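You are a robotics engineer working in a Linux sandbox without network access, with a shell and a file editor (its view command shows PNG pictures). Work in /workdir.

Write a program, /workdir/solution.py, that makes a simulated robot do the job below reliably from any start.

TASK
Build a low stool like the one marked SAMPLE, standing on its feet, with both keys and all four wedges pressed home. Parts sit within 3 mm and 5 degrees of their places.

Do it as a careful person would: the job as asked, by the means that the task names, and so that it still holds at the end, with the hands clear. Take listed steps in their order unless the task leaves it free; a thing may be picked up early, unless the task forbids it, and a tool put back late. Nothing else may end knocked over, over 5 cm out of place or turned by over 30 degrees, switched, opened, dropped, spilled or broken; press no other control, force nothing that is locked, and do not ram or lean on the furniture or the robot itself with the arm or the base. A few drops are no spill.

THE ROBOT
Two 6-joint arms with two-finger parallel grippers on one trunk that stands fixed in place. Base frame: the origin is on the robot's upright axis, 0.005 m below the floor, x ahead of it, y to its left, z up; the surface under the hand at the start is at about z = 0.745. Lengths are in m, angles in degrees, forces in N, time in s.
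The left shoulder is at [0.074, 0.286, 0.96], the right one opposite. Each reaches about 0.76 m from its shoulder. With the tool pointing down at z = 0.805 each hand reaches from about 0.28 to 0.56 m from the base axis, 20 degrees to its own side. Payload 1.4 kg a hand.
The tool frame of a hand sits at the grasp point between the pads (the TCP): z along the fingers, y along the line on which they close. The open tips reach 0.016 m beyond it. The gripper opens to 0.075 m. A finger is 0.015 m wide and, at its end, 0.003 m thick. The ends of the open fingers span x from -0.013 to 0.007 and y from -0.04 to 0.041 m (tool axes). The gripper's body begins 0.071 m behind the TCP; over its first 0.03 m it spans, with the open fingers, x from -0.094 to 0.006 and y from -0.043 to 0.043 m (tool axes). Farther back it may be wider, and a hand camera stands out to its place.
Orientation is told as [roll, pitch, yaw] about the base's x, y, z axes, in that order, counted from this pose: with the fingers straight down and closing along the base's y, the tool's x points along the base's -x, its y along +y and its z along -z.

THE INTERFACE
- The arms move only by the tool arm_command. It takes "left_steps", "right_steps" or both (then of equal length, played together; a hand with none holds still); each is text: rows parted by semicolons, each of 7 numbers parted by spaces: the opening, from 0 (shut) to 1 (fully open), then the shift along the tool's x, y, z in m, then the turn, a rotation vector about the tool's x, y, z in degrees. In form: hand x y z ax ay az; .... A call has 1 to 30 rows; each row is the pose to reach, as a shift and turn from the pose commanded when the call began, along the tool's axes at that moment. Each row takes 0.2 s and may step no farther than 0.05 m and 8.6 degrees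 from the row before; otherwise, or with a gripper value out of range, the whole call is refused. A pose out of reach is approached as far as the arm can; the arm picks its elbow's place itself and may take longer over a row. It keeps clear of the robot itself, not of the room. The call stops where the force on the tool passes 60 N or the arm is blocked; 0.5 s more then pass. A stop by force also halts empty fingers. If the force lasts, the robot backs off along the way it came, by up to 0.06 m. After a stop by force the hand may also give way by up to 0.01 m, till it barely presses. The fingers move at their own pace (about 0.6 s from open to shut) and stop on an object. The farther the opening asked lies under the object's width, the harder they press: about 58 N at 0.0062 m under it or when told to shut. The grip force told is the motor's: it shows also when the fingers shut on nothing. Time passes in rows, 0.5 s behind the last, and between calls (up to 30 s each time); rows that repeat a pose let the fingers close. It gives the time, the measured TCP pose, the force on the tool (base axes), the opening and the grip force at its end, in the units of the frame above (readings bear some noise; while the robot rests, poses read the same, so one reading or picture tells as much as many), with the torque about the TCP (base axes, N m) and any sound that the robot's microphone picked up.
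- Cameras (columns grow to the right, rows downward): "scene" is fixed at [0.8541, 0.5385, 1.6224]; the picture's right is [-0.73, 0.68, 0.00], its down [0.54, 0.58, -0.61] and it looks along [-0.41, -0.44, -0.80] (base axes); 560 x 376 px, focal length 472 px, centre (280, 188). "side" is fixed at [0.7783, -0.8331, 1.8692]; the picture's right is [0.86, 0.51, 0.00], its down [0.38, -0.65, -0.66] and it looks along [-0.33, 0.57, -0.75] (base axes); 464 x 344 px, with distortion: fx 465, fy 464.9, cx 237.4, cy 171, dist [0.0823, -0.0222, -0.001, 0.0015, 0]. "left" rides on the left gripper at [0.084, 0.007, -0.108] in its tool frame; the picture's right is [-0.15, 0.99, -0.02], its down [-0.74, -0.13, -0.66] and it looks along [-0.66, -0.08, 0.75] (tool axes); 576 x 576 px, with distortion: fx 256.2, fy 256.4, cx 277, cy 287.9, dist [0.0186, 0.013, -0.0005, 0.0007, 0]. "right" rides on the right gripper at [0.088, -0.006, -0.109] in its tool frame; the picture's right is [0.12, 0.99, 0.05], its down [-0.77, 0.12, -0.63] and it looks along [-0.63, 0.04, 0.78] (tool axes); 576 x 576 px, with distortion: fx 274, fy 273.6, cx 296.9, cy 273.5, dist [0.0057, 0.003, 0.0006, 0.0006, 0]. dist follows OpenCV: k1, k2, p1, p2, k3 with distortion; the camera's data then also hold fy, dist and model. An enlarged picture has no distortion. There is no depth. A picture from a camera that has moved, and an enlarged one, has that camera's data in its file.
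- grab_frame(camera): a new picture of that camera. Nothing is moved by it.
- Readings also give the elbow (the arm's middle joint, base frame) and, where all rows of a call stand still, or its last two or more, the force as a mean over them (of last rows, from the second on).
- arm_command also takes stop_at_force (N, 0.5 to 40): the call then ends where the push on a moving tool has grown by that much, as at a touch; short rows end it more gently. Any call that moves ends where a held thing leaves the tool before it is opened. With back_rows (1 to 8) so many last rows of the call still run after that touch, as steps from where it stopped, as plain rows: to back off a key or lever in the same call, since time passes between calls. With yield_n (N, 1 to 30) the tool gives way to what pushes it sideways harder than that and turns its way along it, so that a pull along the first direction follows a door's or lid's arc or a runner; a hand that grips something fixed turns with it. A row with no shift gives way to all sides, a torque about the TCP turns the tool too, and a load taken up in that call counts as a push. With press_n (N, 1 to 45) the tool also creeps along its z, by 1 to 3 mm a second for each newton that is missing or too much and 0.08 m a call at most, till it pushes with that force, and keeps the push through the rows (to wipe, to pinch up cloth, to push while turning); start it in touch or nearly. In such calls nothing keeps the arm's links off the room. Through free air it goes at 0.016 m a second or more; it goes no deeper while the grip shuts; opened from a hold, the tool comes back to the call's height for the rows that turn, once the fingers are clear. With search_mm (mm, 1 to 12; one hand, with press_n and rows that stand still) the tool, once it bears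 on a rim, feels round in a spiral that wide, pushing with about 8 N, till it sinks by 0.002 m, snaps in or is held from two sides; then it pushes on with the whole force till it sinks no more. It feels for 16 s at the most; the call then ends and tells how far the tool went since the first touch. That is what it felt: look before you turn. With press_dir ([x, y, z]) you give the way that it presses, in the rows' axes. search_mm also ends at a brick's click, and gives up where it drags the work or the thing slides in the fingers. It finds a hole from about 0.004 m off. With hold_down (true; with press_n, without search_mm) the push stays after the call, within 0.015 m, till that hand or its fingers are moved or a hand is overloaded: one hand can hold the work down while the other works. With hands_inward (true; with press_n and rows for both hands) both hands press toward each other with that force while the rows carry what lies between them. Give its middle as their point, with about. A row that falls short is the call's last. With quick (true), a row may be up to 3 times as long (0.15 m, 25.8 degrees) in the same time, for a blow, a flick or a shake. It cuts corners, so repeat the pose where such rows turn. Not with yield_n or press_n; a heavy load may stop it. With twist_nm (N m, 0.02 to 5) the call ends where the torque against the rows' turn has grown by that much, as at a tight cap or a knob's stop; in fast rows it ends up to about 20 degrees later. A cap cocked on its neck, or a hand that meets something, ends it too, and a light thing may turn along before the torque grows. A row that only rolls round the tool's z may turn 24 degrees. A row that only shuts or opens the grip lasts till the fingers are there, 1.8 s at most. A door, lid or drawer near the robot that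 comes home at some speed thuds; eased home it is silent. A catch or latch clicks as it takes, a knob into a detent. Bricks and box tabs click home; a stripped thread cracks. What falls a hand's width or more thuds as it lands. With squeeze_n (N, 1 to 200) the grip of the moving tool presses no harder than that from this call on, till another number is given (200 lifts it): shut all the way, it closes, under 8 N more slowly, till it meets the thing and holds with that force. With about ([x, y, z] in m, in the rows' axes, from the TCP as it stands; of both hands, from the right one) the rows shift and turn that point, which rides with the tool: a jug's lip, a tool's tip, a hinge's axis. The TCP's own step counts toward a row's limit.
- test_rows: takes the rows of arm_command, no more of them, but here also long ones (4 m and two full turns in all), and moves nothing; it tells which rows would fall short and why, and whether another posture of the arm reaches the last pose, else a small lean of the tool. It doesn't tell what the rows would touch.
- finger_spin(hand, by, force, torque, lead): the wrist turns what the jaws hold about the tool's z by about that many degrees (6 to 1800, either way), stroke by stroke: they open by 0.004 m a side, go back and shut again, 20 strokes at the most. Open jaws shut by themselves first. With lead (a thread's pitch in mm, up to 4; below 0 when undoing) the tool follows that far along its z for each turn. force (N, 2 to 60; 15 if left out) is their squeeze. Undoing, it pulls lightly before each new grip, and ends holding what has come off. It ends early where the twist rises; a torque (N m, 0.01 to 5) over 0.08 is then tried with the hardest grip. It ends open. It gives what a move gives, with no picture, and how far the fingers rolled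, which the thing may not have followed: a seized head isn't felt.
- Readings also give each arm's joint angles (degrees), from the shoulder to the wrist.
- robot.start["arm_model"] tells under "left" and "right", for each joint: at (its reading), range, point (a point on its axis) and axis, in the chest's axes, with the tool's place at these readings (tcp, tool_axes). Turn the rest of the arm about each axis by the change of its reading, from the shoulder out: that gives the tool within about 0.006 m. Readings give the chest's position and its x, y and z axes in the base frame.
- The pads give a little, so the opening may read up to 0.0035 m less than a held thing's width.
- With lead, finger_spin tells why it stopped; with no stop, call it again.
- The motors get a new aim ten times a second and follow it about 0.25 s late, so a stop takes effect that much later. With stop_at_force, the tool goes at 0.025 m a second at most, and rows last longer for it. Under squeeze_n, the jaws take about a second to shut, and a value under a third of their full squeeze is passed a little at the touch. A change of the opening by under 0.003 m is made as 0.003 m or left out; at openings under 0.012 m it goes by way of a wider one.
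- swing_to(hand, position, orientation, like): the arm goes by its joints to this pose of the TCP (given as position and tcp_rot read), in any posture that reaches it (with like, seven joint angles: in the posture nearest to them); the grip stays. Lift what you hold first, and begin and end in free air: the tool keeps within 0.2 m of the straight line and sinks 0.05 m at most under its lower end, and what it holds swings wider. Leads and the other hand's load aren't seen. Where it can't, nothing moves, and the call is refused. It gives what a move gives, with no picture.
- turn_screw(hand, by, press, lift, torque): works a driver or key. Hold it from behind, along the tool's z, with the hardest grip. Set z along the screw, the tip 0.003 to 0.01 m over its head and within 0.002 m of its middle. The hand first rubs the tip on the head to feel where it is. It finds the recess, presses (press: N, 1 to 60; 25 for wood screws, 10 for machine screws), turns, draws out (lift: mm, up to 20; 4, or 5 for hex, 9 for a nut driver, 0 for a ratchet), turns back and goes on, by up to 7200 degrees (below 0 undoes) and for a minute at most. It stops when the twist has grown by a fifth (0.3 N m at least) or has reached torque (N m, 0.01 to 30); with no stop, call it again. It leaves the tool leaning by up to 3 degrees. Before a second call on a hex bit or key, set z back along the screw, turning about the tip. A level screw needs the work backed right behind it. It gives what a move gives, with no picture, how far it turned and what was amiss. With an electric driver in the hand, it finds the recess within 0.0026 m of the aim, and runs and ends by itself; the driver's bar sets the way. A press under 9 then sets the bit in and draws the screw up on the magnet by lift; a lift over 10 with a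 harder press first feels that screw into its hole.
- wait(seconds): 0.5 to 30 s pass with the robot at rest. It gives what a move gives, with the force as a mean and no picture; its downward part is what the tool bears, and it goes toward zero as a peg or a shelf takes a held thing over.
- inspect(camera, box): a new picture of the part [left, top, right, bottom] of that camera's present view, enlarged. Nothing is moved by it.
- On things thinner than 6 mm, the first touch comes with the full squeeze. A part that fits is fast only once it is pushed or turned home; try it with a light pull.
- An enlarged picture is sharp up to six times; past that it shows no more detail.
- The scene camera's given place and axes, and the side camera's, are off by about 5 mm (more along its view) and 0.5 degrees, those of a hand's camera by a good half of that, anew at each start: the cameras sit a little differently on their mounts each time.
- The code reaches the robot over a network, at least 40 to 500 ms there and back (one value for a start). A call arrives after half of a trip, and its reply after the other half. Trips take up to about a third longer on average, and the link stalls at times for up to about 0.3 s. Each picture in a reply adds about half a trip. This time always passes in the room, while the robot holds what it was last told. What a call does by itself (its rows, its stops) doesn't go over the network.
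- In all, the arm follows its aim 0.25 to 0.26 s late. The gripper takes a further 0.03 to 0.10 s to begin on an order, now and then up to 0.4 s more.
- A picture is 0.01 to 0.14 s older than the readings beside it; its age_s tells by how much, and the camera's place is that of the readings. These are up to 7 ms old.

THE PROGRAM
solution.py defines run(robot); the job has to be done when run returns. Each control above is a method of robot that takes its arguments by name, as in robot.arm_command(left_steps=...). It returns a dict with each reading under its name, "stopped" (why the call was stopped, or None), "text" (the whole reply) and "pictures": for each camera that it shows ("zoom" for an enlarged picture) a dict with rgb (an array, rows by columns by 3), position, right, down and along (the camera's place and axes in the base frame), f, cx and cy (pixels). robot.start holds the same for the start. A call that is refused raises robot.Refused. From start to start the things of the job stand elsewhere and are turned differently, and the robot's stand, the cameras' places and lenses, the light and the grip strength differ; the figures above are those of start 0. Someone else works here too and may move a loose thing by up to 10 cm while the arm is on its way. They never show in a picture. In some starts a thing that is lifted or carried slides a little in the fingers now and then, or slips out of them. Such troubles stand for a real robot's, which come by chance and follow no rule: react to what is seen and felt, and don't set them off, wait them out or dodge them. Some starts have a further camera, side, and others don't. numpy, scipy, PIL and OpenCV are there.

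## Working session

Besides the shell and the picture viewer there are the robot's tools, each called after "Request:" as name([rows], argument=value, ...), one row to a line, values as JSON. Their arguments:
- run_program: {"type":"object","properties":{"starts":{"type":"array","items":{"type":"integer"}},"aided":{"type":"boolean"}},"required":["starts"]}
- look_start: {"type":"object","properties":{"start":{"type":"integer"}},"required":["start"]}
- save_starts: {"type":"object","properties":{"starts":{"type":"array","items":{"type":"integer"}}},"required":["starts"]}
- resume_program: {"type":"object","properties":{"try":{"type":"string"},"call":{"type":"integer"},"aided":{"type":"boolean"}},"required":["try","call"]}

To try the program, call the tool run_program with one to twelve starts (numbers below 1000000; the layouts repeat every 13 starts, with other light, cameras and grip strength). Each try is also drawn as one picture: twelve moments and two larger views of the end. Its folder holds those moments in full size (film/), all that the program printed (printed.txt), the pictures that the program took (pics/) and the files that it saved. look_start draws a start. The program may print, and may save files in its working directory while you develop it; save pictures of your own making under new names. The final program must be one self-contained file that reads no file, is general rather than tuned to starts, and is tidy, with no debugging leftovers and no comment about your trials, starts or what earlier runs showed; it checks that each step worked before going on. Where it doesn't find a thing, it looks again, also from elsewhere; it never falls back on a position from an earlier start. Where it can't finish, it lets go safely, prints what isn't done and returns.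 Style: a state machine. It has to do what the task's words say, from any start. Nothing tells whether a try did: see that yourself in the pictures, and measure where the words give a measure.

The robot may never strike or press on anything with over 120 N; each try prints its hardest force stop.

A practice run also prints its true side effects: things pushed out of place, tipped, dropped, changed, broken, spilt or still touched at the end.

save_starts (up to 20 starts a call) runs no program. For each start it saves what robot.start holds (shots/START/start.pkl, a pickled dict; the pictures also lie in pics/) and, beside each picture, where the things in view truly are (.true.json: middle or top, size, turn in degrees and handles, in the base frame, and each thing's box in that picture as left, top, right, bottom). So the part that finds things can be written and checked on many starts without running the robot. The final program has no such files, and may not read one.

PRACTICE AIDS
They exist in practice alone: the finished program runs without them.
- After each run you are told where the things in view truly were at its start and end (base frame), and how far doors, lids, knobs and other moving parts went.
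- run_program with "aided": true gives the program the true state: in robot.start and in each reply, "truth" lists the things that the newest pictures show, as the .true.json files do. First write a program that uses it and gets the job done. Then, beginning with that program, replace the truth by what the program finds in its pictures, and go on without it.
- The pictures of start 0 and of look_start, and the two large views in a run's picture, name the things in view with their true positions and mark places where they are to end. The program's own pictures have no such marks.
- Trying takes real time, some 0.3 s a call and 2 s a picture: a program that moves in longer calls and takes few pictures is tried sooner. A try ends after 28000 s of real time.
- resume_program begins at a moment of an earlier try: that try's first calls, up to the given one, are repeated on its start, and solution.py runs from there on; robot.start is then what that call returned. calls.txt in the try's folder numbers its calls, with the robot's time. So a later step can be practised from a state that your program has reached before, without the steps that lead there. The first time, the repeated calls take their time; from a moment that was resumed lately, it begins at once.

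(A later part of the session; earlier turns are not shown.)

```bash
cd /workdir && sed -n 380,720p src/j_job.py
```

```text
                if force:
                    rig.glide_both({arm: (hands.tool_for(arm, goal), arm.yielding(-push, mouth)),
                                    holder: (held, holder.yielding(push, mouth))}, 0.002)
                    rig.relax(arm, holder)
                else:
                    hands.bring(arm, goal, step=0.003)
                hands.watch([arm, holder], [arm.load, host])
                left = self.offset(arm.load, home(0))[0] * 1000 / scale
                if DEBUG: print('   thread',force,self.offset(arm.load, home(0))*1000,np.degrees(rotvec(inv(home(0))@arm.load.world())),arm.force,holder.force)
                if left < depth:
                    return
                if left > 53.5:
                    break
        raise Setback("the stretcher doesn't go into an end")

    def fit_stretcher(self):
        hands, arm, holder = self.hands, self.planner.builder, self.planner.holder
        end, stretcher = holder.load, arm.load

        def home(out, height=0):
            return end.world() @ hands.mm(95 + out, 0, 32 + height)

        mouth = (end.world() @ hands.mm(10, 0, 54))[:3, 3]
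        hands.carry(arm, home(SPARE + 10, 10))
        hands.watch([holder], [end], mouth, 0.2)
        self.thread(home, end, mouth, 2)
        self.rig.relax(arm)
        sagging = hands.mm(0, 0, 54) @ pose(R=rot(Y, 2)) @ hands.mm(95, 0, -22)
        hands.release(arm, end, sagging, (1, 1.5, 2), (0.5, 1.3, 1.2))
        self.slots[3].part, self.levelled = stretcher, False
        hands.withdraw(arm, 0.06)
        hands.unsettle(end, 1)
        hands.watch([arm, holder], [stretcher], hands.middle(stretcher), 0.3)
        return self.next_step

    def level_stretcher(self):
        """The holder leans the first end back till the stretcher's free tip is a little above its final height."""
        hands, slots, holder = self.hands, self.slots, self.planner.holder
        end, stretcher = slots[2].part, slots[3].part
        for _ in range(4):
            level, tip = self.upright(slots[3], -SPARE, 3), hands.mm(141, 0, 22)
            point = (level @ tip)[:3, 3]
            self.rig.settle(holder, level @ inv(end.T @ stretcher.T), 0.002, point)
            self.scene.loosen(stretcher, 0.3, 0.3)
            hands.watch([holder], [stretcher], point, 0.25)
            miss = (stretcher.world() @ tip)[:3, 3] - point
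            if DEBUG: print('   tip miss',miss*1000)
            if -0.002 < miss[2] < 0.004 and np.linalg.norm(miss) < 0.006:
                self.levelled = True
                return self.next_step
        raise Setback("the stretcher can't be held level")

    def thread_second_end(self):
        """Slide the second end, with its foot, over the stretcher's tip."""
        hands, arm, stretcher = self.hands, self.planner.builder, self.slots[3].part

        def home(out):
            T = stretcher.world()
            x, y, _ = (T @ hands.mm(95, 0, 0))[:3, 3]
            return flat_pose(x, y, 0, yaw_of(T)) @ hands.mm(out, 0, 0) @ pose((T @ hands.mm(141, 0, -31.5))[2, 3] * Z)

        if arm.load is None:
            self.take_end(self.slots[4], -24)
        self.thread(home, stretcher, (stretcher.world() @ hands.mm(141, 0, 22))[:3, 3], 46)
        self.threaded, arm.way_out = True, None
        return self.close_frame

    def gaps(self):
        """How far each end stands off the stretcher's shoulder."""
        return [np.sign(slot.place[0]) * (inv(self.home(slot, self.slots[3])) @ slot.part.world() @ self.hands.mm(0, 0, 54))[0, 3]
                for slot in (self.slots[2], self.slots[4])]

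    def frame_is_open(self):
        """Whether an end is still held, or stands so far off that it would be in its key's way."""
        unkeyed = [gap for gap, key in zip(self.gaps(), self.slots[5:7]) if key.part is None]
        return bool(self.hands.towed) or (self.closings < 4 and max(unkeyed, default=0) > 0.0018)

    def close_frame(self):
        """Both hands push the ends home on the stretcher and let go."""
        hands, planner, slots, scale = self.hands, self.planner, self.slots, self.scene.scale
        ends, stretcher = {planner.holder: slots[2], planner.builder: slots[4]}, slots[3].part
        for arm, slot in ends.items():
            if arm.load is None:
                self.take_end(slot, 0)
        self.squeeze(1.5, 2, 0.004)
        for force in (4, 8, 14)[min(self.closings, 2):]:
            self.squeeze(0, force, 0.001)
            self.squeeze(-1, 0, 0.001)
            hands.watch(ends, [arm.load for arm in ends])
            if DEBUG: print('   gaps',np.array(self.gaps())*1000)
            if sum(self.gaps()) < 0.003:
                break
        self.closings, hands.towed = self.closings + 1, {}
        self.scene.loosen(planner.stool, (4, 4, 0), (0, 0, 2))
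        for arm, slot in ends.items():
            hands.release(arm, planner.stool, slot.home(scale), (2, 0.4, 0.1), (0.2, 1.2, 0.8))
            self.scene.reset(slot.host.part, planner.stool, slot.host.home(scale), (2, 0.6, 0.01), (0.01, 0.01, 1))
        self.jolt()
        for arm in ends:
            hands.withdraw(arm)
        hands.watch(ends, [slot.part for slot in slots[2:5]], hands.middle(stretcher), 0.35)
        if DEBUG: print('   gaps',np.array(self.gaps())*1000)
        return self.next_step

    def squeeze(self, height, force, step):
        """Push both ends against the stretcher's shoulders, their feet a little ahead."""
        hands, planner, goals = self.hands, self.planner, {}
        for arm, slot, side in ((planner.holder, self.slots[2], 1), (planner.builder, self.slots[4], -1)):
            mortise = self.upright(slot, 0, 54 + height)
            T = mortise @ pose(R=rot(Y, -side)) @ hands.mm(0, 0, -54)
            goals[arm] = hands.tool_for(arm, T), arm.yielding(side * force * mortise[:3, 0], mortise[:3, 3])
        self.rig.glide_both(goals, step)
        if DEBUG: print('   closed',[a.force for a in goals],[np.degrees(rotvec(inv(planner.site)@a.load.world())) for a in goals])

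    # -- keys, boards and wedges ---------------------------------------------

    def jolt(self):
        """Allow that the stool has slid on the bench and that its joints have worked; the stretcher rests in its mortises."""
        hands, stool = self.hands, self.planner.stool
        hands.unsettle(stool, 1.5)
        for slot in self.slots:
            if slot.kind == "stretcher":
                resting = slot.home(self.scene.scale) @ hands.mm(0, 0, -0.4)
                self.scene.reset(slot.part, stool, resting, (0.01, 0.01, 0.3), (0.5, 0.15, 0.01))
            elif slot.part:
                self.scene.loosen(slot.part, (0.4, 0.15, 0.1), (0.1, 0.3, 0.2))

    def start_pin(self):
        """Start a key or wedge in its hole: tilted, one edge of its tip dips in and is slid against the wall."""
        rig, hands, planner = self.rig, self.hands, self.planner
        slot, arm = self.next_slot(), self.carrier()
        (rim, tight), host = HOLES[slot.kind], slot.host.part

        def at(height, aside=0.0, tilt=0.0):
            gap = np.sign(slot.lean) * (self.gaps()[int(slot.lean > 0)] / 2 - 0.0006)
            return self.seat(slot) @ pose(gap * X) @ hands.mm(*height * Z + aside * tight) @ pose(R=rot(np.cross(Z, tight), tilt))

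        def has_room(T, slack=0.0):
            tool = hands.tool_for(arm, T)
            return arm.leeway(tool) > 1 and rig.room(arm, [inverse(arm.hand, tool)], arm.gripped + slack, rig.things())[0] > 0.001

        pin, mouth = arm.load, at(rim)[:3, 3]
        hands.carry(arm, at(rim + 16) @ hands.mm(6 * np.sign(slot.lean), 0, 0), [host])
        tilts = [next((side * tilt for tilt in (11, 8, 5) if has_room(at(rim - 5, 0, side * tilt))), 2 * side) for side in (1, -1)]
        for tilt in sorted(tilts, key=abs, reverse=True) * 3:
            side = np.sign(tilt)
            self.jolt()
            hands.line_up(arm, lambda: at(rim + 5, -2.5 * side, tilt), [host], mouth)
            if DEBUG: print('   lined up',tilt,self.offset(pin, at(rim))*1000,arm.force)
            wall = 2 * side * planner.site[:3, :3] @ tight
            steps = ((-2.5, -2.5, 0 * Z), (-2, 0.5, wall - Z), (-0.7, 0.5, wall - Z), (-6, 0.5, wall - 2 * Z))
            hands.bring(arm, *[at(rim + height, aside * side, tilt) for height, aside, _ in steps], step=0.001,
                        forces=[force for _, _, force in steps])
            if DEBUG: print('   slid',self.offset(pin, at(rim))*1000,arm.force)
            hands.bring(arm, at(rim - 8), step=0.005, forces=[-4 * Z])
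            if DEBUG: print('   straight',self.offset(pin, at(rim))*1000,arm.force)
            rig.relax(arm)
            self.jolt()
            hands.unsettle(pin, 0.5)
            hands.compare(hands.pictures([arm], mouth), [host, pin])
            if DEBUG: print('   seen',self.offset(pin, at(rim))*1000,arm.force)
            if self.offset(pin, at(rim))[2] < -0.0012:
                break
        else:
            raise Setback("the %s doesn't go into its hole" % slot.kind)
        levels = range(27, 5 if slot.kind == "key" else -1, -3)
        deepest = min(itertools.takewhile(lambda height: has_room(at(height - 1), 0.008), levels), default=27)
        rig.sink(arm, mouth, hands.tool_for(arm, at(deepest))[2, 3], 22 if slot.kind == "key" else 6)
        if deepest == 0:
            slot.driven = rig.press(arm, mouth)
        rig.relax(arm)
        hands.release(arm, planner.stool, inv(planner.site) @ pin.world(), (1, 0.5, 1.5), (1.5, 2, 1), 0.01)
        slot.part = pin
        hands.withdraw(arm, 0.03)
        self.jolt()
        hands.examine(arm, pin)
        if DEBUG: print('   pin',self.offset(pin, self.seat(slot))*1000,np.degrees(rotvec(inv(self.seat(slot))@pin.world())))
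        return self.next_step

    def height(self, slot):
        """How far a key or wedge stands above its place."""
        return self.offset(slot.part, self.seat(slot))[2]

    def head(self, slot):
        return apply(slot.part.world(), SHAPES[slot.kind].high * Z * self.scene.scale)

    def proud_pins(self):
        """The slots whose key or wedge isn't home yet."""
        return [slot for slot in self.slots if slot.kind in PINS and slot.part and not slot.driven]

    def poise(self, slot):
        """Put shut fingertips just over a key or wedge; return the arm, and its tool's pose by the height over the head."""
        rig, planner, pin = self.rig, self.planner, slot.part

        def above(height):
            return pose(self.head(slot) + height * Z, planner.site[:3, :3])

        way = np.array([above(height) for height in (0.02, 0, -0.001 - self.height(slot))])
        plan = planner.approach(make_pokes(), way, rig.things([pin]))
        if DEBUG: DEBUG.plan(pin, plan)
        self.hands.go(plan.arm, above(0.02) @ plan.grasp, 0.0)
        self.hands.watch([plan.arm], [pin])
        rig.glide(plan.arm, above(0.004) @ plan.grasp)
        rig.settle(plan.arm, above(0.004) @ plan.grasp, 0.0012)
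        slot.pushes += 1
        return plan.arm, lambda height: above(height) @ plan.grasp

    def ease_off(self, arm, slot, over):
        """Raise the fingertips off a key or wedge and see how far it has gone."""
        pin = slot.part
        pin.T = pin.T @ pose(min(arm.tool.T[2, 3] + arm.force[2] / FLEX - over(0)[2, 3], 0) * Z)
        self.scene.loosen(pin, (0.5, 0.2, 2), (0.5, 1.5, 0.5))
        self.rig.relax(arm)
        self.rig.glide(arm, over(0.025))
        self.jolt()
        self.hands.examine(arm, pin)
        if DEBUG: print('   pin',self.offset(pin, self.seat(slot))*1000,np.degrees(rotvec(inv(self.seat(slot))@pin.world())))

    def drive_key(self):
        """A key has no firm stop: it is pressed nearly home, then on by short strokes with a look after each."""
        rig, slot = self.rig, self.proud_pins()[0]

        def way():
            """Downward, righting the key and leaning it on its end, which keeps its tip out of the mortise."""
            aim = self.seat(slot) @ self.hands.mm(-6 * np.sign(slot.lean), 0, 64)
            return np.clip((aim[:3, 3] - self.head(slot)) * (30, 30, 0), -0.3, 0.3) - Z

        arm, over = self.poise(slot)
        travel = max(self.height(slot) - 0.003, 0.3 * self.height(slot))
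        level, force = rig.sink(arm, self.head(slot), over(-travel)[2, 3], 42 if slot.pushes > 1 else 36, way())
        self.ease_off(arm, slot, over)
        idle = felt = 0
        while 0.0003 < (height := self.height(slot)) < 0.01 and idle <= 2 * slot.pushes and felt < 45:
            level -= 0.0003 + 0.5 * height
            T, lead = lifted(over(0), level - over(0)[2, 3]), arm.yielding(force * way(), self.head(slot))
            rig.glide(arm, over(0.004), T, T, T, T, step=0.005, leads=[share * lead for share in (0, 0, 0.5, 0.85, 1)])
            if DEBUG: print('      sink left %.1f force %s'%(1000*(arm.tool.T[2, 3]-level),arm.force))
            felt = arm.force[2]
            self.ease_off(arm, slot, over)
            idle = idle + 1 if self.height(slot) > height - 0.0005 else 0
        slot.driven = self.height(slot) < (0.0003 if slot.pushes < 3 else 0.0012)
        self.hands.withdraw(arm, 0.02)
        return self.square_key if self.height(slot) > 0.002 else self.next_step

    def square_key(self):
        """Free a key that has stuck, by pinching it flat against its end."""
        rig, hands, slot = self.rig, self.hands, self.proud_pins()[0]
        end = self.slots[2 if slot.lean < 0 else 4].part

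        def astride(height):
            return end.world() @ hands.mm(8 * np.sign(slot.lean), 0, 96 + height)

        plan = self.planner.approach(make_clamps(), np.array([astride(height) for height in (50, 25, 0)]), rig.things())
        if DEBUG: DEBUG.plan(end, plan)
        hands.go(plan.arm, astride(50) @ plan.grasp, plan.opening)
        hands.watch([plan.arm], [end])
        rig.glide(plan.arm, astride(0) @ plan.grasp)
        rig.settle(plan.arm, astride(0) @ plan.grasp, 0.0015)
        rig.set_grip(plan.arm, 0, 5)
        rig.set_grip(plan.arm, plan.opening)
        hands.withdraw(plan.arm)
        self.jolt()
        self.scene.loosen(slot.part, (1, 0.2, 0.5), (0.5, 2, 1.5))
        hands.examine(plan.arm, slot.part, [end])
        if DEBUG: print('   pin',self.offset(slot.part, self.seat(slot))*1000,np.degrees(rotvec(inv(self.seat(slot))@slot.part.world())))
        return self.next_step

    def drive_wedge(self):
        """Press a wedge harder and harder till it snaps home."""
        rig, slot = self.rig, self.proud_pins()[0]
        arm, over = self.poise(slot)
        rig.sink(arm, self.head(slot), over(-self.height(slot))[2, 3], 6)
        snapped = rig.press(arm, self.head(slot))
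        self.ease_off(arm, slot, over)
        slot.driven = snapped or (slot.pushes > 1 and self.height(slot) < 0.0006)
        self.hands.withdraw(arm, 0.02)
        return self.next_step

    def lay_board(self):
        hands, planner, scale = self.hands, self.planner, self.scene.scale
        slot, arm = self.next_slot(), self.carrier()
        board, ends = arm.load, [self.slots[index].part for index in (2, 4)]

        def home(height=0):
            a, b = ((end.world() @ hands.mm(0, slot.place[1], 110 + height))[:3, 3] for end in ends)
            return flat_pose(*(a + b) / 2, math.degrees(math.atan2(*(b - a)[1::-1])))

        def proud():
            return max((inv(home()) @ board.world() @ hands.mm(x, 0, 0))[2, 3] for x in (-95, 95))

        hands.carry(arm, home(38), ends)
        for _ in range(4):
            hands.line_up(arm, lambda: home(26), ends, [(home(20) @ hands.mm(x, 0, 0))[:3, 3] for x in (-95, 95)])
            hands.bring(arm, home(10), step=0.003)
            self.jolt()
            hands.unsettle(board, 1.5)
            hands.watch([arm], [board])
            if DEBUG: print('   board',self.offset(board, home())*1000,proud()*1000,arm.force)
            if proud() < 0.016 * scale:
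                hands.bring(arm, home(-3), step=0.003)
                if DEBUG: print('   board',self.offset(board, home())*1000,proud()*1000,arm.force)
                if proud() < 0.003:
                    break
        else:
            raise Setback("the board doesn't go over its tenons")
        self.rig.relax(arm)
        hands.release(arm, planner.stool, slot.home(scale), (0.5, 0.5, 1.5), (0.5, 1, 0.3), 0.009)
        slot.part = board
        hands.withdraw(arm)
        self.jolt()
        hands.watch([arm], [board], home()[:3, 3], 0.3)
        if DEBUG: print('   board',self.offset(board, home())*1000,proud()*1000,arm.force)
        return self.next_step

    def inspect_stool(self):
        """Look closely at both ends of the stool; a wedge that stands proud is pressed again."""
        hands = self.hands
        self.jolt()
        for key in self.slots[5:7]:
            for views in hands.look_round(self.head(key), 0.18, 1):
                hands.compare(views, [slot.part for slot in self.slots[9:]])
        for slot in self.slots[9:]:
            slot.driven = self.height(slot) < 0.001 or slot.pushes > 2
        if DEBUG: DEBUG.final(self)
        if self.proud_pins():
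            return self.next_step
        for arm in self.rig.arms.values():
            hands.rest(arm)
        return self.report


def run(robot):
    job = Job(robot)
    job.run(job.survey)
```

```bash
cd /workdir && cat src/f_rig.py
```

```text
# ----------------------------------------------------------------------------
# The robot as a whole: looking, and moving without touching what it shouldn't
# ----------------------------------------------------------------------------


TOUCH = 10.0  # an upward force beyond what the joints' friction makes up


class Setback(Exception):
    """A step didn't go as planned, perhaps because some thing isn't where it was; the job takes stock and tries again."""

    def __init__(self, text, thing=None):
        super().__init__(text)
        self.thing = thing


def straight(arm, A, B, step):
    """Joint angles along the straight way from one tool pose to another, or None if it leaves the reach."""
    count = int(max(distance(A, B), angle_between(A, B) * 0.004) / step) + 1
    poses = np.array([blend(A, B, t) for t in np.arange(1, count + 1) / count])
    return inverse(arm.hand, poses) if arm.leeway(poses).min() > -3 else None


def between(start, goal, step=0.015):
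    """Evenly spaced joint angles from start to goal."""
    span = np.abs(goal - start) @ np.radians([0.55, 0.5, 0.4, 0.3, 0.25, 0.15])
    return np.linspace(start, goal, int(span / step) + 2)[1:]


def displaced(arm, q, shift):
    """Joint angles that shift the tool, leaning it outward if its reach calls for that."""
    frames = joint_frames(arm.hand, q)
    axis = np.cross(unit((frames[-1, :3, 3] - frames[0, :3, 3]) * (1, 1, 0)), Z)
    for tilt in (0, 15, 30, 45):
        moved = pose(frames[-1, :3, 3] + shift, rot(axis, tilt) @ frames[-1, :3, :3])
        if arm.leeway(moved) > 2:
            return inverse(arm.hand, moved)
    return q


class Rig:
    def __init__(self, robot):
        self.robot = robot
        self.scene = Scene(0.96, 0.03)
        self.bench = self.scene.add(Node("bench", None, pose((0, 0, 0.74))), (0.001, 0.001, 10), 0.001)
        self.arms = {hand: Arm(robot, self.scene, hand) for hand in HANDS}
        self.cameras = {hand: arm.camera for hand, arm in self.arms.items()}
        for name, data in robot.start["pictures"].items():
            if name not in HANDS:
                self.cameras[name] = self.scene.add(Node(name, None, camera_pose(data)), (5, 5, 8), 0.5)
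        self.fixed_cameras = [name for name in self.cameras if name not in HANDS]
        self.trunk = Solid(trunk_shape(), 1.0, np.eye(4))
        self.random = np.random.default_rng(1)
        self.heard = ""

    def free_arms(self):
        return [arm for arm in self.arms.values() if arm.load is None]

    # -- looking -------------------------------------------------------------

    def picture(self, name, point=None, span=0.1):
        """A view from a camera; with a point, enlarged to show a span around it."""
        if point is None:
            data = self.robot.grab_frame(camera=name)["pictures"][name]
        else:
            lens = self.robot.start["pictures"][name]
            size = np.array(lens["rgb"].shape[1::-1])
            x, y, depth = apply(inv(self.cameras[name].world()), point)
            depth = max(depth, 0.03)
            half = size / 2 * np.clip(span * lens["f"] / depth / size.min(), 1 / 6, 0.95)
            middle = np.clip((lens["cx"] + lens["f"] * x / depth, lens["cy"] + lens["f"] * y / depth), half, size - half)
            corners = [int(v) for v in (*(middle - half), *(middle + half))]
            data = self.robot.inspect(camera=name, box=corners)["pictures"]["zoom"]
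        if name in self.arms:
            self.arms[name].sense_picture(data)
        return View(data, self.cameras[name])

    def sees(self, name, point, span):
        """Whether a camera has a view of what lies round a point, with no arm in the way."""
        view = View(self.robot.start["pictures"][name], self.cameras[name])
        around = point + span / 5 * np.vstack([np.eye(3), -np.eye(3)])
        local = apply(inv(view.camera.world()), around)
        pixels = view.project(local)
        return np.sum(view.inside(pixels, 5) & (local[:, 2] > 0.03) & (self.scene.cast(view, pixels)[0] > local[:, 2] - span / 2)) >= 2

    def vantages(self, point, span, count):
        """Free hands with poses above all things, from which they see round a point in directions far apart."""
        things, around = self.things(), point + span / 5 * np.vstack([np.eye(3), -np.eye(3)[:2], np.zeros(3)])
        options = []
        for arm in self.free_arms():
            draws = self.random.uniform((-0.3, -0.3, -180, -20), (0.3, 0.3, 180, 70), (1500, 4))
            tools = np.array([tool_pose((*point[:2] + (x, y), self.floor() + 0.22), yaw, tilt) for x, y, yaw, tilt in draws])
            for T in tools[arm.leeway(tools) > 8]:
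                camera = T @ arm.camera.T
                sight = point - camera[:3, 3]
                if unit(sight) @ camera[:3, 2] > 0.8 and self.room(arm, [inverse(arm.hand, T)], FULL_OPENING, things)[0] > 0.015:
                    own = [Solid(shape, size, poses[0]) for (shape, size, poses), _ in arm.hand_bodies(T[None], FULL_OPENING)]
                    depths = np.min([shape.cast(apply(inv(U), camera[:3, 3]) / size, (around - camera[:3, 3]) @ U[:3, :3] / size)[0]
                                     for shape, size, U in things + own], axis=0)
                    options.append((np.mean(depths > 0.95) - np.linalg.norm(sight), arm, T, unit(sight)))
        chosen = []
        while options and len(chosen) < count:
            chosen.append(max(options, key=lambda option: option[0] + min([np.linalg.norm(option[3] - other[3]) for other in chosen] + [0.8])))
        return [(arm, T) for _, arm, T, _ in chosen]

    def fit(self, views, suspects=(), loosen=None):
        """Fit the scene to some views; a suspect is taken to have moved only if that clearly suits them better."""
        scene = self.scene
        before, prior = scene.snapshot(), scene.cov.copy()
        held = {arm.load: arm.load.T for arm in self.arms.values() if arm.load in suspects}

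        def shoved(node):
            scene.restore(before)
            scene.cov = prior.copy()
            loosen(node)

        def slid_down(node):
            scene.reset(node, node.parent, held[node], (1, 0.4, 1), (0.3, 1.2, 0.3), node.parent.T)
            scene.loosen(node, (0, 0, 4), 0, WORLD)
            return scene.seek(views, node)

        def swivelled(node):
            loosen(node)
            return scene.seek(views, node)

        report = scene.fit(views)
        for node, suppose in [*itertools.product(suspects, [shoved]), *itertools.product(held, [slid_down, swivelled])]:
            share, weight = report.get(node, (1, 0))
            if share < 0.93:
                after, cov = scene.snapshot(), scene.cov.copy()
                step = suppose(node)
                wider = scene.cov.copy()
                other = scene.fit(views, step)
                if DEBUG: DEBUG.moved(self,node,report,other,after,suppose.__name__)
                if other.get(node, (0, 0))[0] > share + 0.04 + 1.5 / weight:
                    report, prior = other, wider
                else:
                    scene.restore(after)
                    scene.cov = cov
        for arm in self.arms.values():
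            arm.locate(arm.q)
        return report

    # -- room ----------------------------------------------------------------

    def floor(self):
        return self.bench.T[2, 3]

    def things(self, without=()):
        """The solids of all things that no hand carries, but for some."""
        away = set(without) | {arm.tool for arm in self.arms.values()}
        return [self.scene.solid(node) for node in self.scene.nodes
                if node.shape is not None and node.stuff != "robot" and away.isdisjoint(node.chain())]

    def carried(self, arm):
        """The solids that ride with a hand, in its tool's axes."""
        return [self.scene.solid(node, inv(arm.tool.T) @ node.world()) for node in self.scene.nodes
                if node.tracked and arm.tool in node.chain()]

    def partner(self, arm):
        """The solids of the other arm and of what it carries."""
        other = self.arms["left" if arm.hand == "right" else "right"]
        loads = [Solid(shape, size, other.tool.T @ T) for shape, size, T in self.carried(other)]
        return other.solids(other.joints(), other.width) + loads

    def room(self, arm, path, opening, obstacles, carried=(), limit=0.02):
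        """The gap between an arm and the obstacles, the bench and the trunk at each of some joint angles."""
        result = np.full(len(path), limit)
        for body, extra in arm.bodies(path, opening, carried):
            others = obstacles if body.shape is arm.links[0].shape else obstacles + [self.trunk]
            gaps = np.minimum(clearances(body, others, limit + extra), heights(body) - self.floor())
            result = np.minimum(result, gaps - extra)
        return result

    def route(self, arm, goal):
        """Joint angles that lead an arm freely to a goal, or None."""
        hand, start = arm.hand, arm.joints()
        obstacles, carried = self.things() + self.partner(arm), self.carried(arm)
        opening = arm.gripped if arm.load else max(arm.width, arm.grip * FULL_OPENING)
        ends = [forward(hand, q) for q in (start, goal)]
        at_ends = self.room(arm, [start, goal], opening, obstacles, carried, 0.03)
        if at_ends[1] < -0.003:
            return None

        def is_free(a, b, margin):
            path = between(a, b)
            for part in (path[2::5], path):
                tools = [forward(hand, q) for q in part]
                need = np.min([[gap - 0.002 + 0.15 * distance(T, end) for T in tools] for gap, end in zip(at_ends, ends)], axis=0)
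                if len(part) and np.any(self.room(arm, part, opening, obstacles, carried, margin) < np.minimum(need, margin) - 1e-6):
                    return False
            return True

        for margin in (0.025, 0.012):
            for level in min(T[2, 3] for T in ends) + np.array([0, 0.04, 0.08, 0.12, 0.17, 0.22, 0.28]):
                stops = [displaced(arm, q, (level - T[2, 3]) * Z) for q, T in zip((start, goal), ends) if level > T[2, 3]]
                legs = sorted(itertools.pairwise([start, *stops, goal]), key=lambda leg: -np.abs(leg[1] - leg[0]).sum())
                if all(is_free(a, b, margin) for a, b in legs):
                    return stops + [goal]
            shifts = self.random.normal((0, 0, 0.07), (0.06, 0.06, 0.05), (24, 3))
            exits = [[far for far in (displaced(arm, q, shift) for shift in shifts) if is_free(q, far, margin)] or [q]
                     for q in (start, goal)]
            for attempt in range(50):
                first, last = (self.random.choice(options) for options in exits)
                middle = (first + last) / 2 + (attempt > 20) * self.random.normal((0, -20, 5, 0, 0, 0), (15, 15, 20, 20, 10, 30))
                if leeway(middle) > 8 and is_free(first, middle, margin) and is_free(middle, last, margin):
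                    return [first, middle, last, goal]
        return None

    # -- moving --------------------------------------------------------------

    def sense(self, reply):
        self.heard += str(reply.get("heard", ""))
        for arm in self.arms.values():
            arm.sense(reply)

    def play(self, plans, hold=0, **options):
        """Send each arm's rows, then hold the last ones; a stop on the way is a setback."""
        count = max(map(len, plans.values())) + hold
        for first in range(0, count, 30):
            span = range(first, min(first + 30, count))
            parts = {arm: [rows[min(i, len(rows) - 1)] for i in span] for arm, rows in plans.items()}
            reply = self.robot.arm_command(**{arm.hand + "_steps": arm.text(rows) for arm, rows in parts.items()}, **options)
            self.sense(reply)
            for arm, rows in parts.items():
                arm.aim, arm.lean = (arm.q, 0 * arm.lean) if reply["stopped"] else rows[-1]
            if reply["stopped"]:
                raise Setback(reply["stopped"])

    def travel(self, arm, T):
        """Take a tool through free air to a pose."""
        goal, arm.way_out = inverse(arm.hand, T), None
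        stops = self.route(arm, goal) if arm.leeway(T) > -1 else None
        if stops is None:
            raise Setback("no free way for the %s arm" % arm.hand)
        self.play({arm: arm.rows([q for stop in stops for q in (stop, stop)])}, 2)
        arm.trim(0.8)

    def line(self, arm, poses, step, leads=()):
        """Rows that take a tool straight through some poses."""
        legs = [straight(arm, A, B, step) for A, B in zip([arm.tool.T, *poses], poses)]
        if any(leg is None for leg in legs):
            raise Setback("a pose is beyond the %s arm's reach" % arm.hand)
        leads = itertools.pairwise([arm.lead, *(leads or np.zeros((len(legs), 6)))])
        return arm.rows(np.vstack(legs), np.vstack([np.linspace(*pair, len(leg) + 1)[1:] for pair, leg in zip(leads, legs)]))

    def glide(self, arm, *poses, step=0.012, leads=()):
        self.play({arm: self.line(arm, poses, step, leads)}, 2)

    def glide_both(self, goals, step):
        """Move both tools straight to their poses, each with a lead, arriving together."""
        plans = {arm: self.line(arm, [T], step, [lead]) for arm, (T, lead) in goals.items()}
        count = max(map(len, plans.values()))
        self.play({arm: [rows[i * len(rows) // count] for i in range(count)] for arm, rows in plans.items()}, 2)

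    def settle(self, arm, T, tolerance, points=None, tries=4):
        """In free air, repeat a move till the tool, or what it brings to some points, is within a tolerance."""
        points = np.atleast_2d(T[:3, 3] if points is None else points)
        for attempt in range(tries):
            if arm.force[2] > TOUCH:
                raise Setback("the %s hand bears on something" % arm.hand)
            arm.trim(1 / (attempt + 1.6))
            miss = np.linalg.norm(apply(arm.tool.T @ inv(T), points) - points, axis=1).max()
            if miss < tolerance and angle_between(arm.tool.T, T) < 0.8:
                return
            self.glide(arm, T)

    def sink(self, arm, point, level, limit, way=-Z):
        """Bear down step by step, to a height of the tool or up to a force; return the height and force last asked for."""
        start, idle, force = arm.tool.T, arm.force[2], 0.0
        asked = start[2, 3], force
        for _ in range(20):
            left = arm.tool.T[2, 3] + force / FLEX - level
            if force > limit or left < 0.0005:
                break
            asked = arm.tool.T[2, 3] - np.clip(0.6 * left, 0.001, 0.005), force
            self.glide(arm, lifted(start, asked[0] - start[2, 3]), step=0.002, leads=[arm.yielding(force * way, point)])
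            force = max(arm.force[2] - idle, 0.0)
            if DEBUG: print('      sink left %.1f force %s'%(1000*(arm.tool.T[2, 3]+force/FLEX-level),arm.force),'side',(arm.tool.T-start)[:2,3]*1000)
        return asked

    def press(self, arm, point, forces=(15, 25, 33, 40, 46, 52)):
        """Push straight down with one force after the other till something snaps home; tell whether it did."""
        start, self.heard = arm.tool.T, ""
        for force in forces:
            self.glide(arm, lifted(start, arm.tool.T[2, 3] - start[2, 3]), step=0.002, leads=[arm.yielding(-force * Z, point)])
            if DEBUG: print('      press %d force %s'%(force,arm.force),'moved',(arm.tool.T-start)[:3,3]*1000)
            if "snap" in self.heard or arm.force[2] > max(forces):
                break
        return "snap" in self.heard

    def relax(self, *arms):
        """Take the load off some tools without moving them."""
        for rebound in (0.35, 0.0):
            self.play({arm: [(aim, 0 * arm.lean) for aim in np.linspace(arm.aim, arm.q + rebound * (arm.q - arm.aim), 5)[1:]]
                       for arm in arms}, 2)
        for arm in arms:
            arm.lead = np.zeros(6)

    def set_grip(self, arm, opening, hold=3):
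        arm.grip = min(1.0, opening / FULL_OPENING)
        self.play({arm: [(arm.aim, arm.lean)]}, hold)
```

```bash
cd /workdir && cat src/i_skill.py
```

```text
# ----------------------------------------------------------------------------
# Handling parts
# ----------------------------------------------------------------------------

HOVER = 0.045


def is_amiss(report, node):
    """Whether a fit's report says that a thing doesn't show where it should."""
    share, weight = report.get(node, (1, 0))
    return (share * weight + 3) / (weight + 3) < 0.5


class Hands:
    """Taking, carrying and releasing parts, with a look before and after each."""

    def __init__(self, rig):
        self.rig, self.scene = rig, rig.scene
        self.towed = {}

    def mm(self, x, y, z):
        """A shift in the stool's millimetres."""
        return pose(np.array([x, y, z]) * self.scene.scale / 1000)

    def middle(self, node):
        return apply(node.world(), node.shape.middle * self.scene.scale)

    # -- looking -------------------------------------------------------------

    def unsettle(self, node, millimetres):
        """Allow that a thing has slid in the fingers, or on what it stands on."""
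        holder = next((arm for arm in self.rig.arms.values() if arm.load is node), None)
        if holder:
            self.scene.loosen(node, millimetres * np.array([1, 0.05, 1]), millimetres * np.array([0.1, 1.4, 0.1]), holder.tool.T)
        else:
            self.scene.loosen(node, millimetres * np.array([1, 1, 0]), millimetres * np.array([0, 0, 0.5]), WORLD)

    def follow(self):
        """A foot goes where the end that stands in it goes."""
        for foot, end in self.towed.items():
            T = end.world()
            self.scene.reset(foot, self.rig.bench, flat_pose(*T[:2, 3], 0, yaw_of(T)), (1, 1, 0), (0, 0, 1))

    def shove(self, node, millimetres):
        """Allow that a thing, with all that it is built into, has been shifted well."""
        root = next(link for link in node.chain() if link.parent.parent is None)
        self.unsettle(root, millimetres)
        if root is not node:
            self.scene.loosen(node, 1.5, 1.5)

    def pictures(self, arms, point=None, span=0.15):
        """Views from some hands, and close ones round a point from all cameras that see it; anew if a hand stirs meanwhile."""
        rig = self.rig
        close = [name for name, camera in rig.cameras.items()
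                 if point is not None and distance(camera.world(), pose(point)) > 1.1 * span and rig.sees(name, point, span)]
        for _ in range(3):
            views = [rig.picture(arm.hand) for arm in arms]
            tools = [arm.tool.T for arm in arms]
            views += [rig.picture(name, point, span) for name in close[::-1]][::-1]
            if all(distance(arm.tool.T, T) < 0.0002 and angle_between(arm.tool.T, T) < 0.04 for arm, T in zip(arms, tools)):
                break
            if DEBUG: print('   stirred')
        return views

    def compare(self, views, subjects=(), shift=6):
        """Fit the scene to some views, in which the subjects may have shifted by some millimetres."""
        self.follow()
        report = self.rig.fit(views, subjects, lambda node: self.shove(node, shift))
        if DEBUG: DEBUG.looked(self, views, report, subjects)
        return report

    def watch(self, arms, subjects=(), point=None, span=0.15, shift=6):
        """Look with some hands, and closely round a point; the subjects must show about where expected."""
        report = self.compare(self.pictures(arms, point, span), subjects, shift)
        for node in subjects:
            if is_amiss(report, node):
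                raise Setback("the %s isn't where it should be" % node.kind, node)
        return report

    def look_round(self, point, span, count=3):
        """Go to places from which the free hands see a point, the best one last, and yield the views at each."""
        for arm, T in self.rig.vantages(point, span, count)[::-1]:
            self.go(arm, T, FULL_OPENING)
            yield self.pictures([arm], point, span)

    def examine(self, arm, part, subjects=()):
        """Look at a part with one hand; at a small one also closely."""
        small = part.shape.radius < 0.05
        return self.watch([arm], [part, *subjects], self.middle(part) if small else None, 0.1)

    # -- moving --------------------------------------------------------------

    def rest(self, arm, turn=45, wary=()):
        """Put an empty hand up and aside, well clear of the other arm, looking toward the middle of the bench."""
        usual, wary = tool_pose((0.29, 0.34 * arm.side, 1.02), -turn * arm.side, 15), [*wary, *self.rig.partner(arm)]
        for swing in (0, 20, 40, 60):
            T = pose(arm.shoulder, rot(Z, swing * arm.side)) @ pose(-arm.shoulder) @ usual
            if all(clearances(body, wary, 0.07)[0] > 0.06 for body, _ in arm.bodies([inverse(arm.hand, T)], FULL_OPENING)):
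                break
        if distance(arm.tool.T, T) > 0.04 or angle_between(arm.tool.T, T) > 10:
            self.rig.travel(arm, T)

    def go(self, arm, T, opening=None):
        """Take a tool through free air to a pose; the other hand first makes room, if it is empty."""
        for other in self.rig.free_arms():
            if other is not arm and arm.leeway(T) > -1:
                self.rest(other, wary=arm.solids(inverse(arm.hand, T), arm.width))
        if opening is not None:
            arm.grip = opening / FULL_OPENING
        self.rig.travel(arm, T)

    @staticmethod
    def tool_for(arm, T):
        """The tool's pose that gives its load a pose."""
        return T @ inv(arm.load.T)

    def bring(self, arm, *poses, step=0.012, forces=()):
        """Take a load straight through some poses, its origin exerting a force at each."""
        leads = [arm.yielding(force, T[:3, 3]) for force, T in zip(forces, poses)]
        self.rig.glide(arm, *[self.tool_for(arm, T) for T in poses], step=step, leads=leads)

    def carry(self, arm, T, subjects=()):
        """Take a load through free air to a pose, and see how it sits in the fingers there."""
        self.go(arm, self.tool_for(arm, T))
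        self.unsettle(arm.load, 0.4)
        self.examine(arm, arm.load, subjects)

    def line_up(self, arm, goal, subjects, mouths, helpers=()):
        """Bring a load before the mouths of its joints, as closely as looking again allows; the goal is a function."""
        mouths = np.atleast_2d(mouths)
        self.bring(arm, goal())
        self.unsettle(arm.load, 0.3)
        self.watch([arm, *helpers], [arm.load, *subjects], mouths.mean(0), 0.12 + np.ptp(mouths, axis=0).max())
        self.rig.settle(arm, self.tool_for(arm, goal()), 0.0014, mouths)
        arm.way_out = arm.tool.T

    # -- taking and releasing ------------------------------------------------

    def take(self, part, plan):
        """Come down on a part and shut the fingers on it."""
        rig, arm = self.rig, plan.arm

        def target(height):
            return lifted(part.world() @ plan.flip @ plan.grasp, height)

        if DEBUG: DEBUG.plan(part, plan)
        self.go(arm, target(HOVER), plan.opening)
        if part.parent is rig.bench:
            self.unsettle(part, 5)
        if part not in self.watch([arm], [part]):
            raise Setback("the %s is out of sight" % part.kind, part)
        rig.glide(arm, target(0.014))
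        self.watch([arm], [part])
        arm.trim(0.5)
        rig.glide(arm, target(0), step=0.006)
        rig.settle(arm, target(0), 0.002, tries=3)
        rig.set_grip(arm, 0, 5)
        if abs(arm.width + 0.0007 - plan.width) > 0.0025:
            rig.set_grip(arm, plan.opening)
            raise Setback("the fingers didn't shut squarely on the %s" % part.kind, part)
        self.attach(part, plan)

    def attach(self, part, plan):
        """The pads square and centre the part that they hold."""
        arm = plan.arm
        T = inv(arm.tool.T) @ part.world() @ plan.flip
        axis = np.abs(T[1, :3]).argmax()
        R = turned(np.cross(T[:3, axis] * np.sign(T[1, axis]), Y)) @ T[:3, :3]
        pinched = apply(inv(T), PAD)
        pinched[axis] = apply(plan.grasp, PAD)[axis]
        self.scene.reset(part, arm.tool, pose(PAD - R @ pinched, R), (1.2, 0.5, 1.2), (0.4, 2, 0.4), arm.tool.T)
        arm.load, arm.gripped, arm.source, arm.fumbles = part, plan.width, part.world(), 0
        arm.locate(arm.q)

    def fetch(self, part, plan):
        """Take a part and lift it clear."""
        self.take(part, plan)
        plan.arm.way_out = lifted(plan.arm.tool.T, HOVER)
        self.rig.glide(plan.arm, plan.arm.way_out)
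        plan.arm.trim(0.7)
        self.examine(plan.arm, part)

    def back_out(self, arm):
        """After a setback, take a load out of the joint that it was going into, and see how it sits in the fingers."""
        arm.fumbles += 1
        if arm.way_out is not None:
            way_out, arm.way_out = arm.way_out, None
            self.rig.glide(arm, way_out, step=0.005)
        part = arm.load
        if is_amiss(self.compare(self.pictures([arm], self.middle(part), 3 * part.shape.radius), [part], 15), part):
            arm.fumbles += 1

    def release(self, arm, parent, T, millimetres, degrees, slack=0.014):
        """Open the fingers; the part is then expected at a pose against a new parent."""
        part = arm.load
        self.rig.set_grip(arm, arm.gripped + slack)
        arm.load = arm.way_out = None
        self.scene.reset(part, parent, T, millimetres, degrees)
        arm.locate(arm.q)

    def let_slip(self, arm):
        """Open the fingers; the part is expected where it was taken from, if that is below, or else on the bench."""
        T = arm.load.world()
        below = np.linalg.norm((T - arm.source)[:2, 3]) < 0.015
        T = arm.source if below else lifted(T, self.rig.floor() - heights(self.scene.solid(arm.load, T[None]))[0])
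        self.release(arm, self.rig.bench, inv(self.rig.bench.T) @ T, *ASKEW)

    def shed(self, arm, T):
        """Lower a load by feel toward a pose, however it hangs in the fingers, and let go."""
        tool = self.tool_for(arm, T)
        self.go(arm, lifted(tool, 0.07))
        self.rig.sink(arm, tool[:3, 3], tool[2, 3], TOUCH)
        self.rig.relax(arm)
        self.let_slip(arm)
        self.withdraw(arm)

    def withdraw(self, arm, height=HOVER):
        """Raise an empty hand, on a slant where that gives it more room."""
        rig, T = self.rig, arm.tool.T
        obstacles = rig.things() + rig.partner(arm)

        def goal(slant):
            return shifted(T, height * (Z + slant * np.cross(T[:3, 1], Z)))

        def merit(slant):
            path = straight(arm, T, goal(slant), height / 6)
            gaps = [-1] if path is None else rig.room(arm, path, arm.width, obstacles)
            return min(gaps) + np.mean(gaps) - 0.002 * abs(slant)

        rig.glide(arm, goal(max((0, -0.4, 0.4, -0.9, 0.9), key=merit)))
        arm.trim(0.7)

    def move(self, part, plan):
        """Fetch a part and set it on the bench at the end of a plan's way."""
        rig, arm, T = self.rig, plan.arm, plan.way[-1]
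        self.fetch(part, plan)
        level = lifted(T, -heights(self.scene.solid(part, T[None]))[0])
        self.carry(arm, lifted(rig.bench.T @ level, 0.04))
        self.bring(arm, lifted(rig.bench.T @ level, 0.006))
        rig.settle(arm, self.tool_for(arm, lifted(rig.bench.T @ level, 0.006)), 0.002, tries=3)
        self.bring(arm, lifted(rig.bench.T @ level, -0.002), step=0.004)
        self.release(arm, rig.bench, level, 0.01, 0.01)
        self.unsettle(part, 3)
        self.withdraw(arm)
        self.watch([arm], [part])
```

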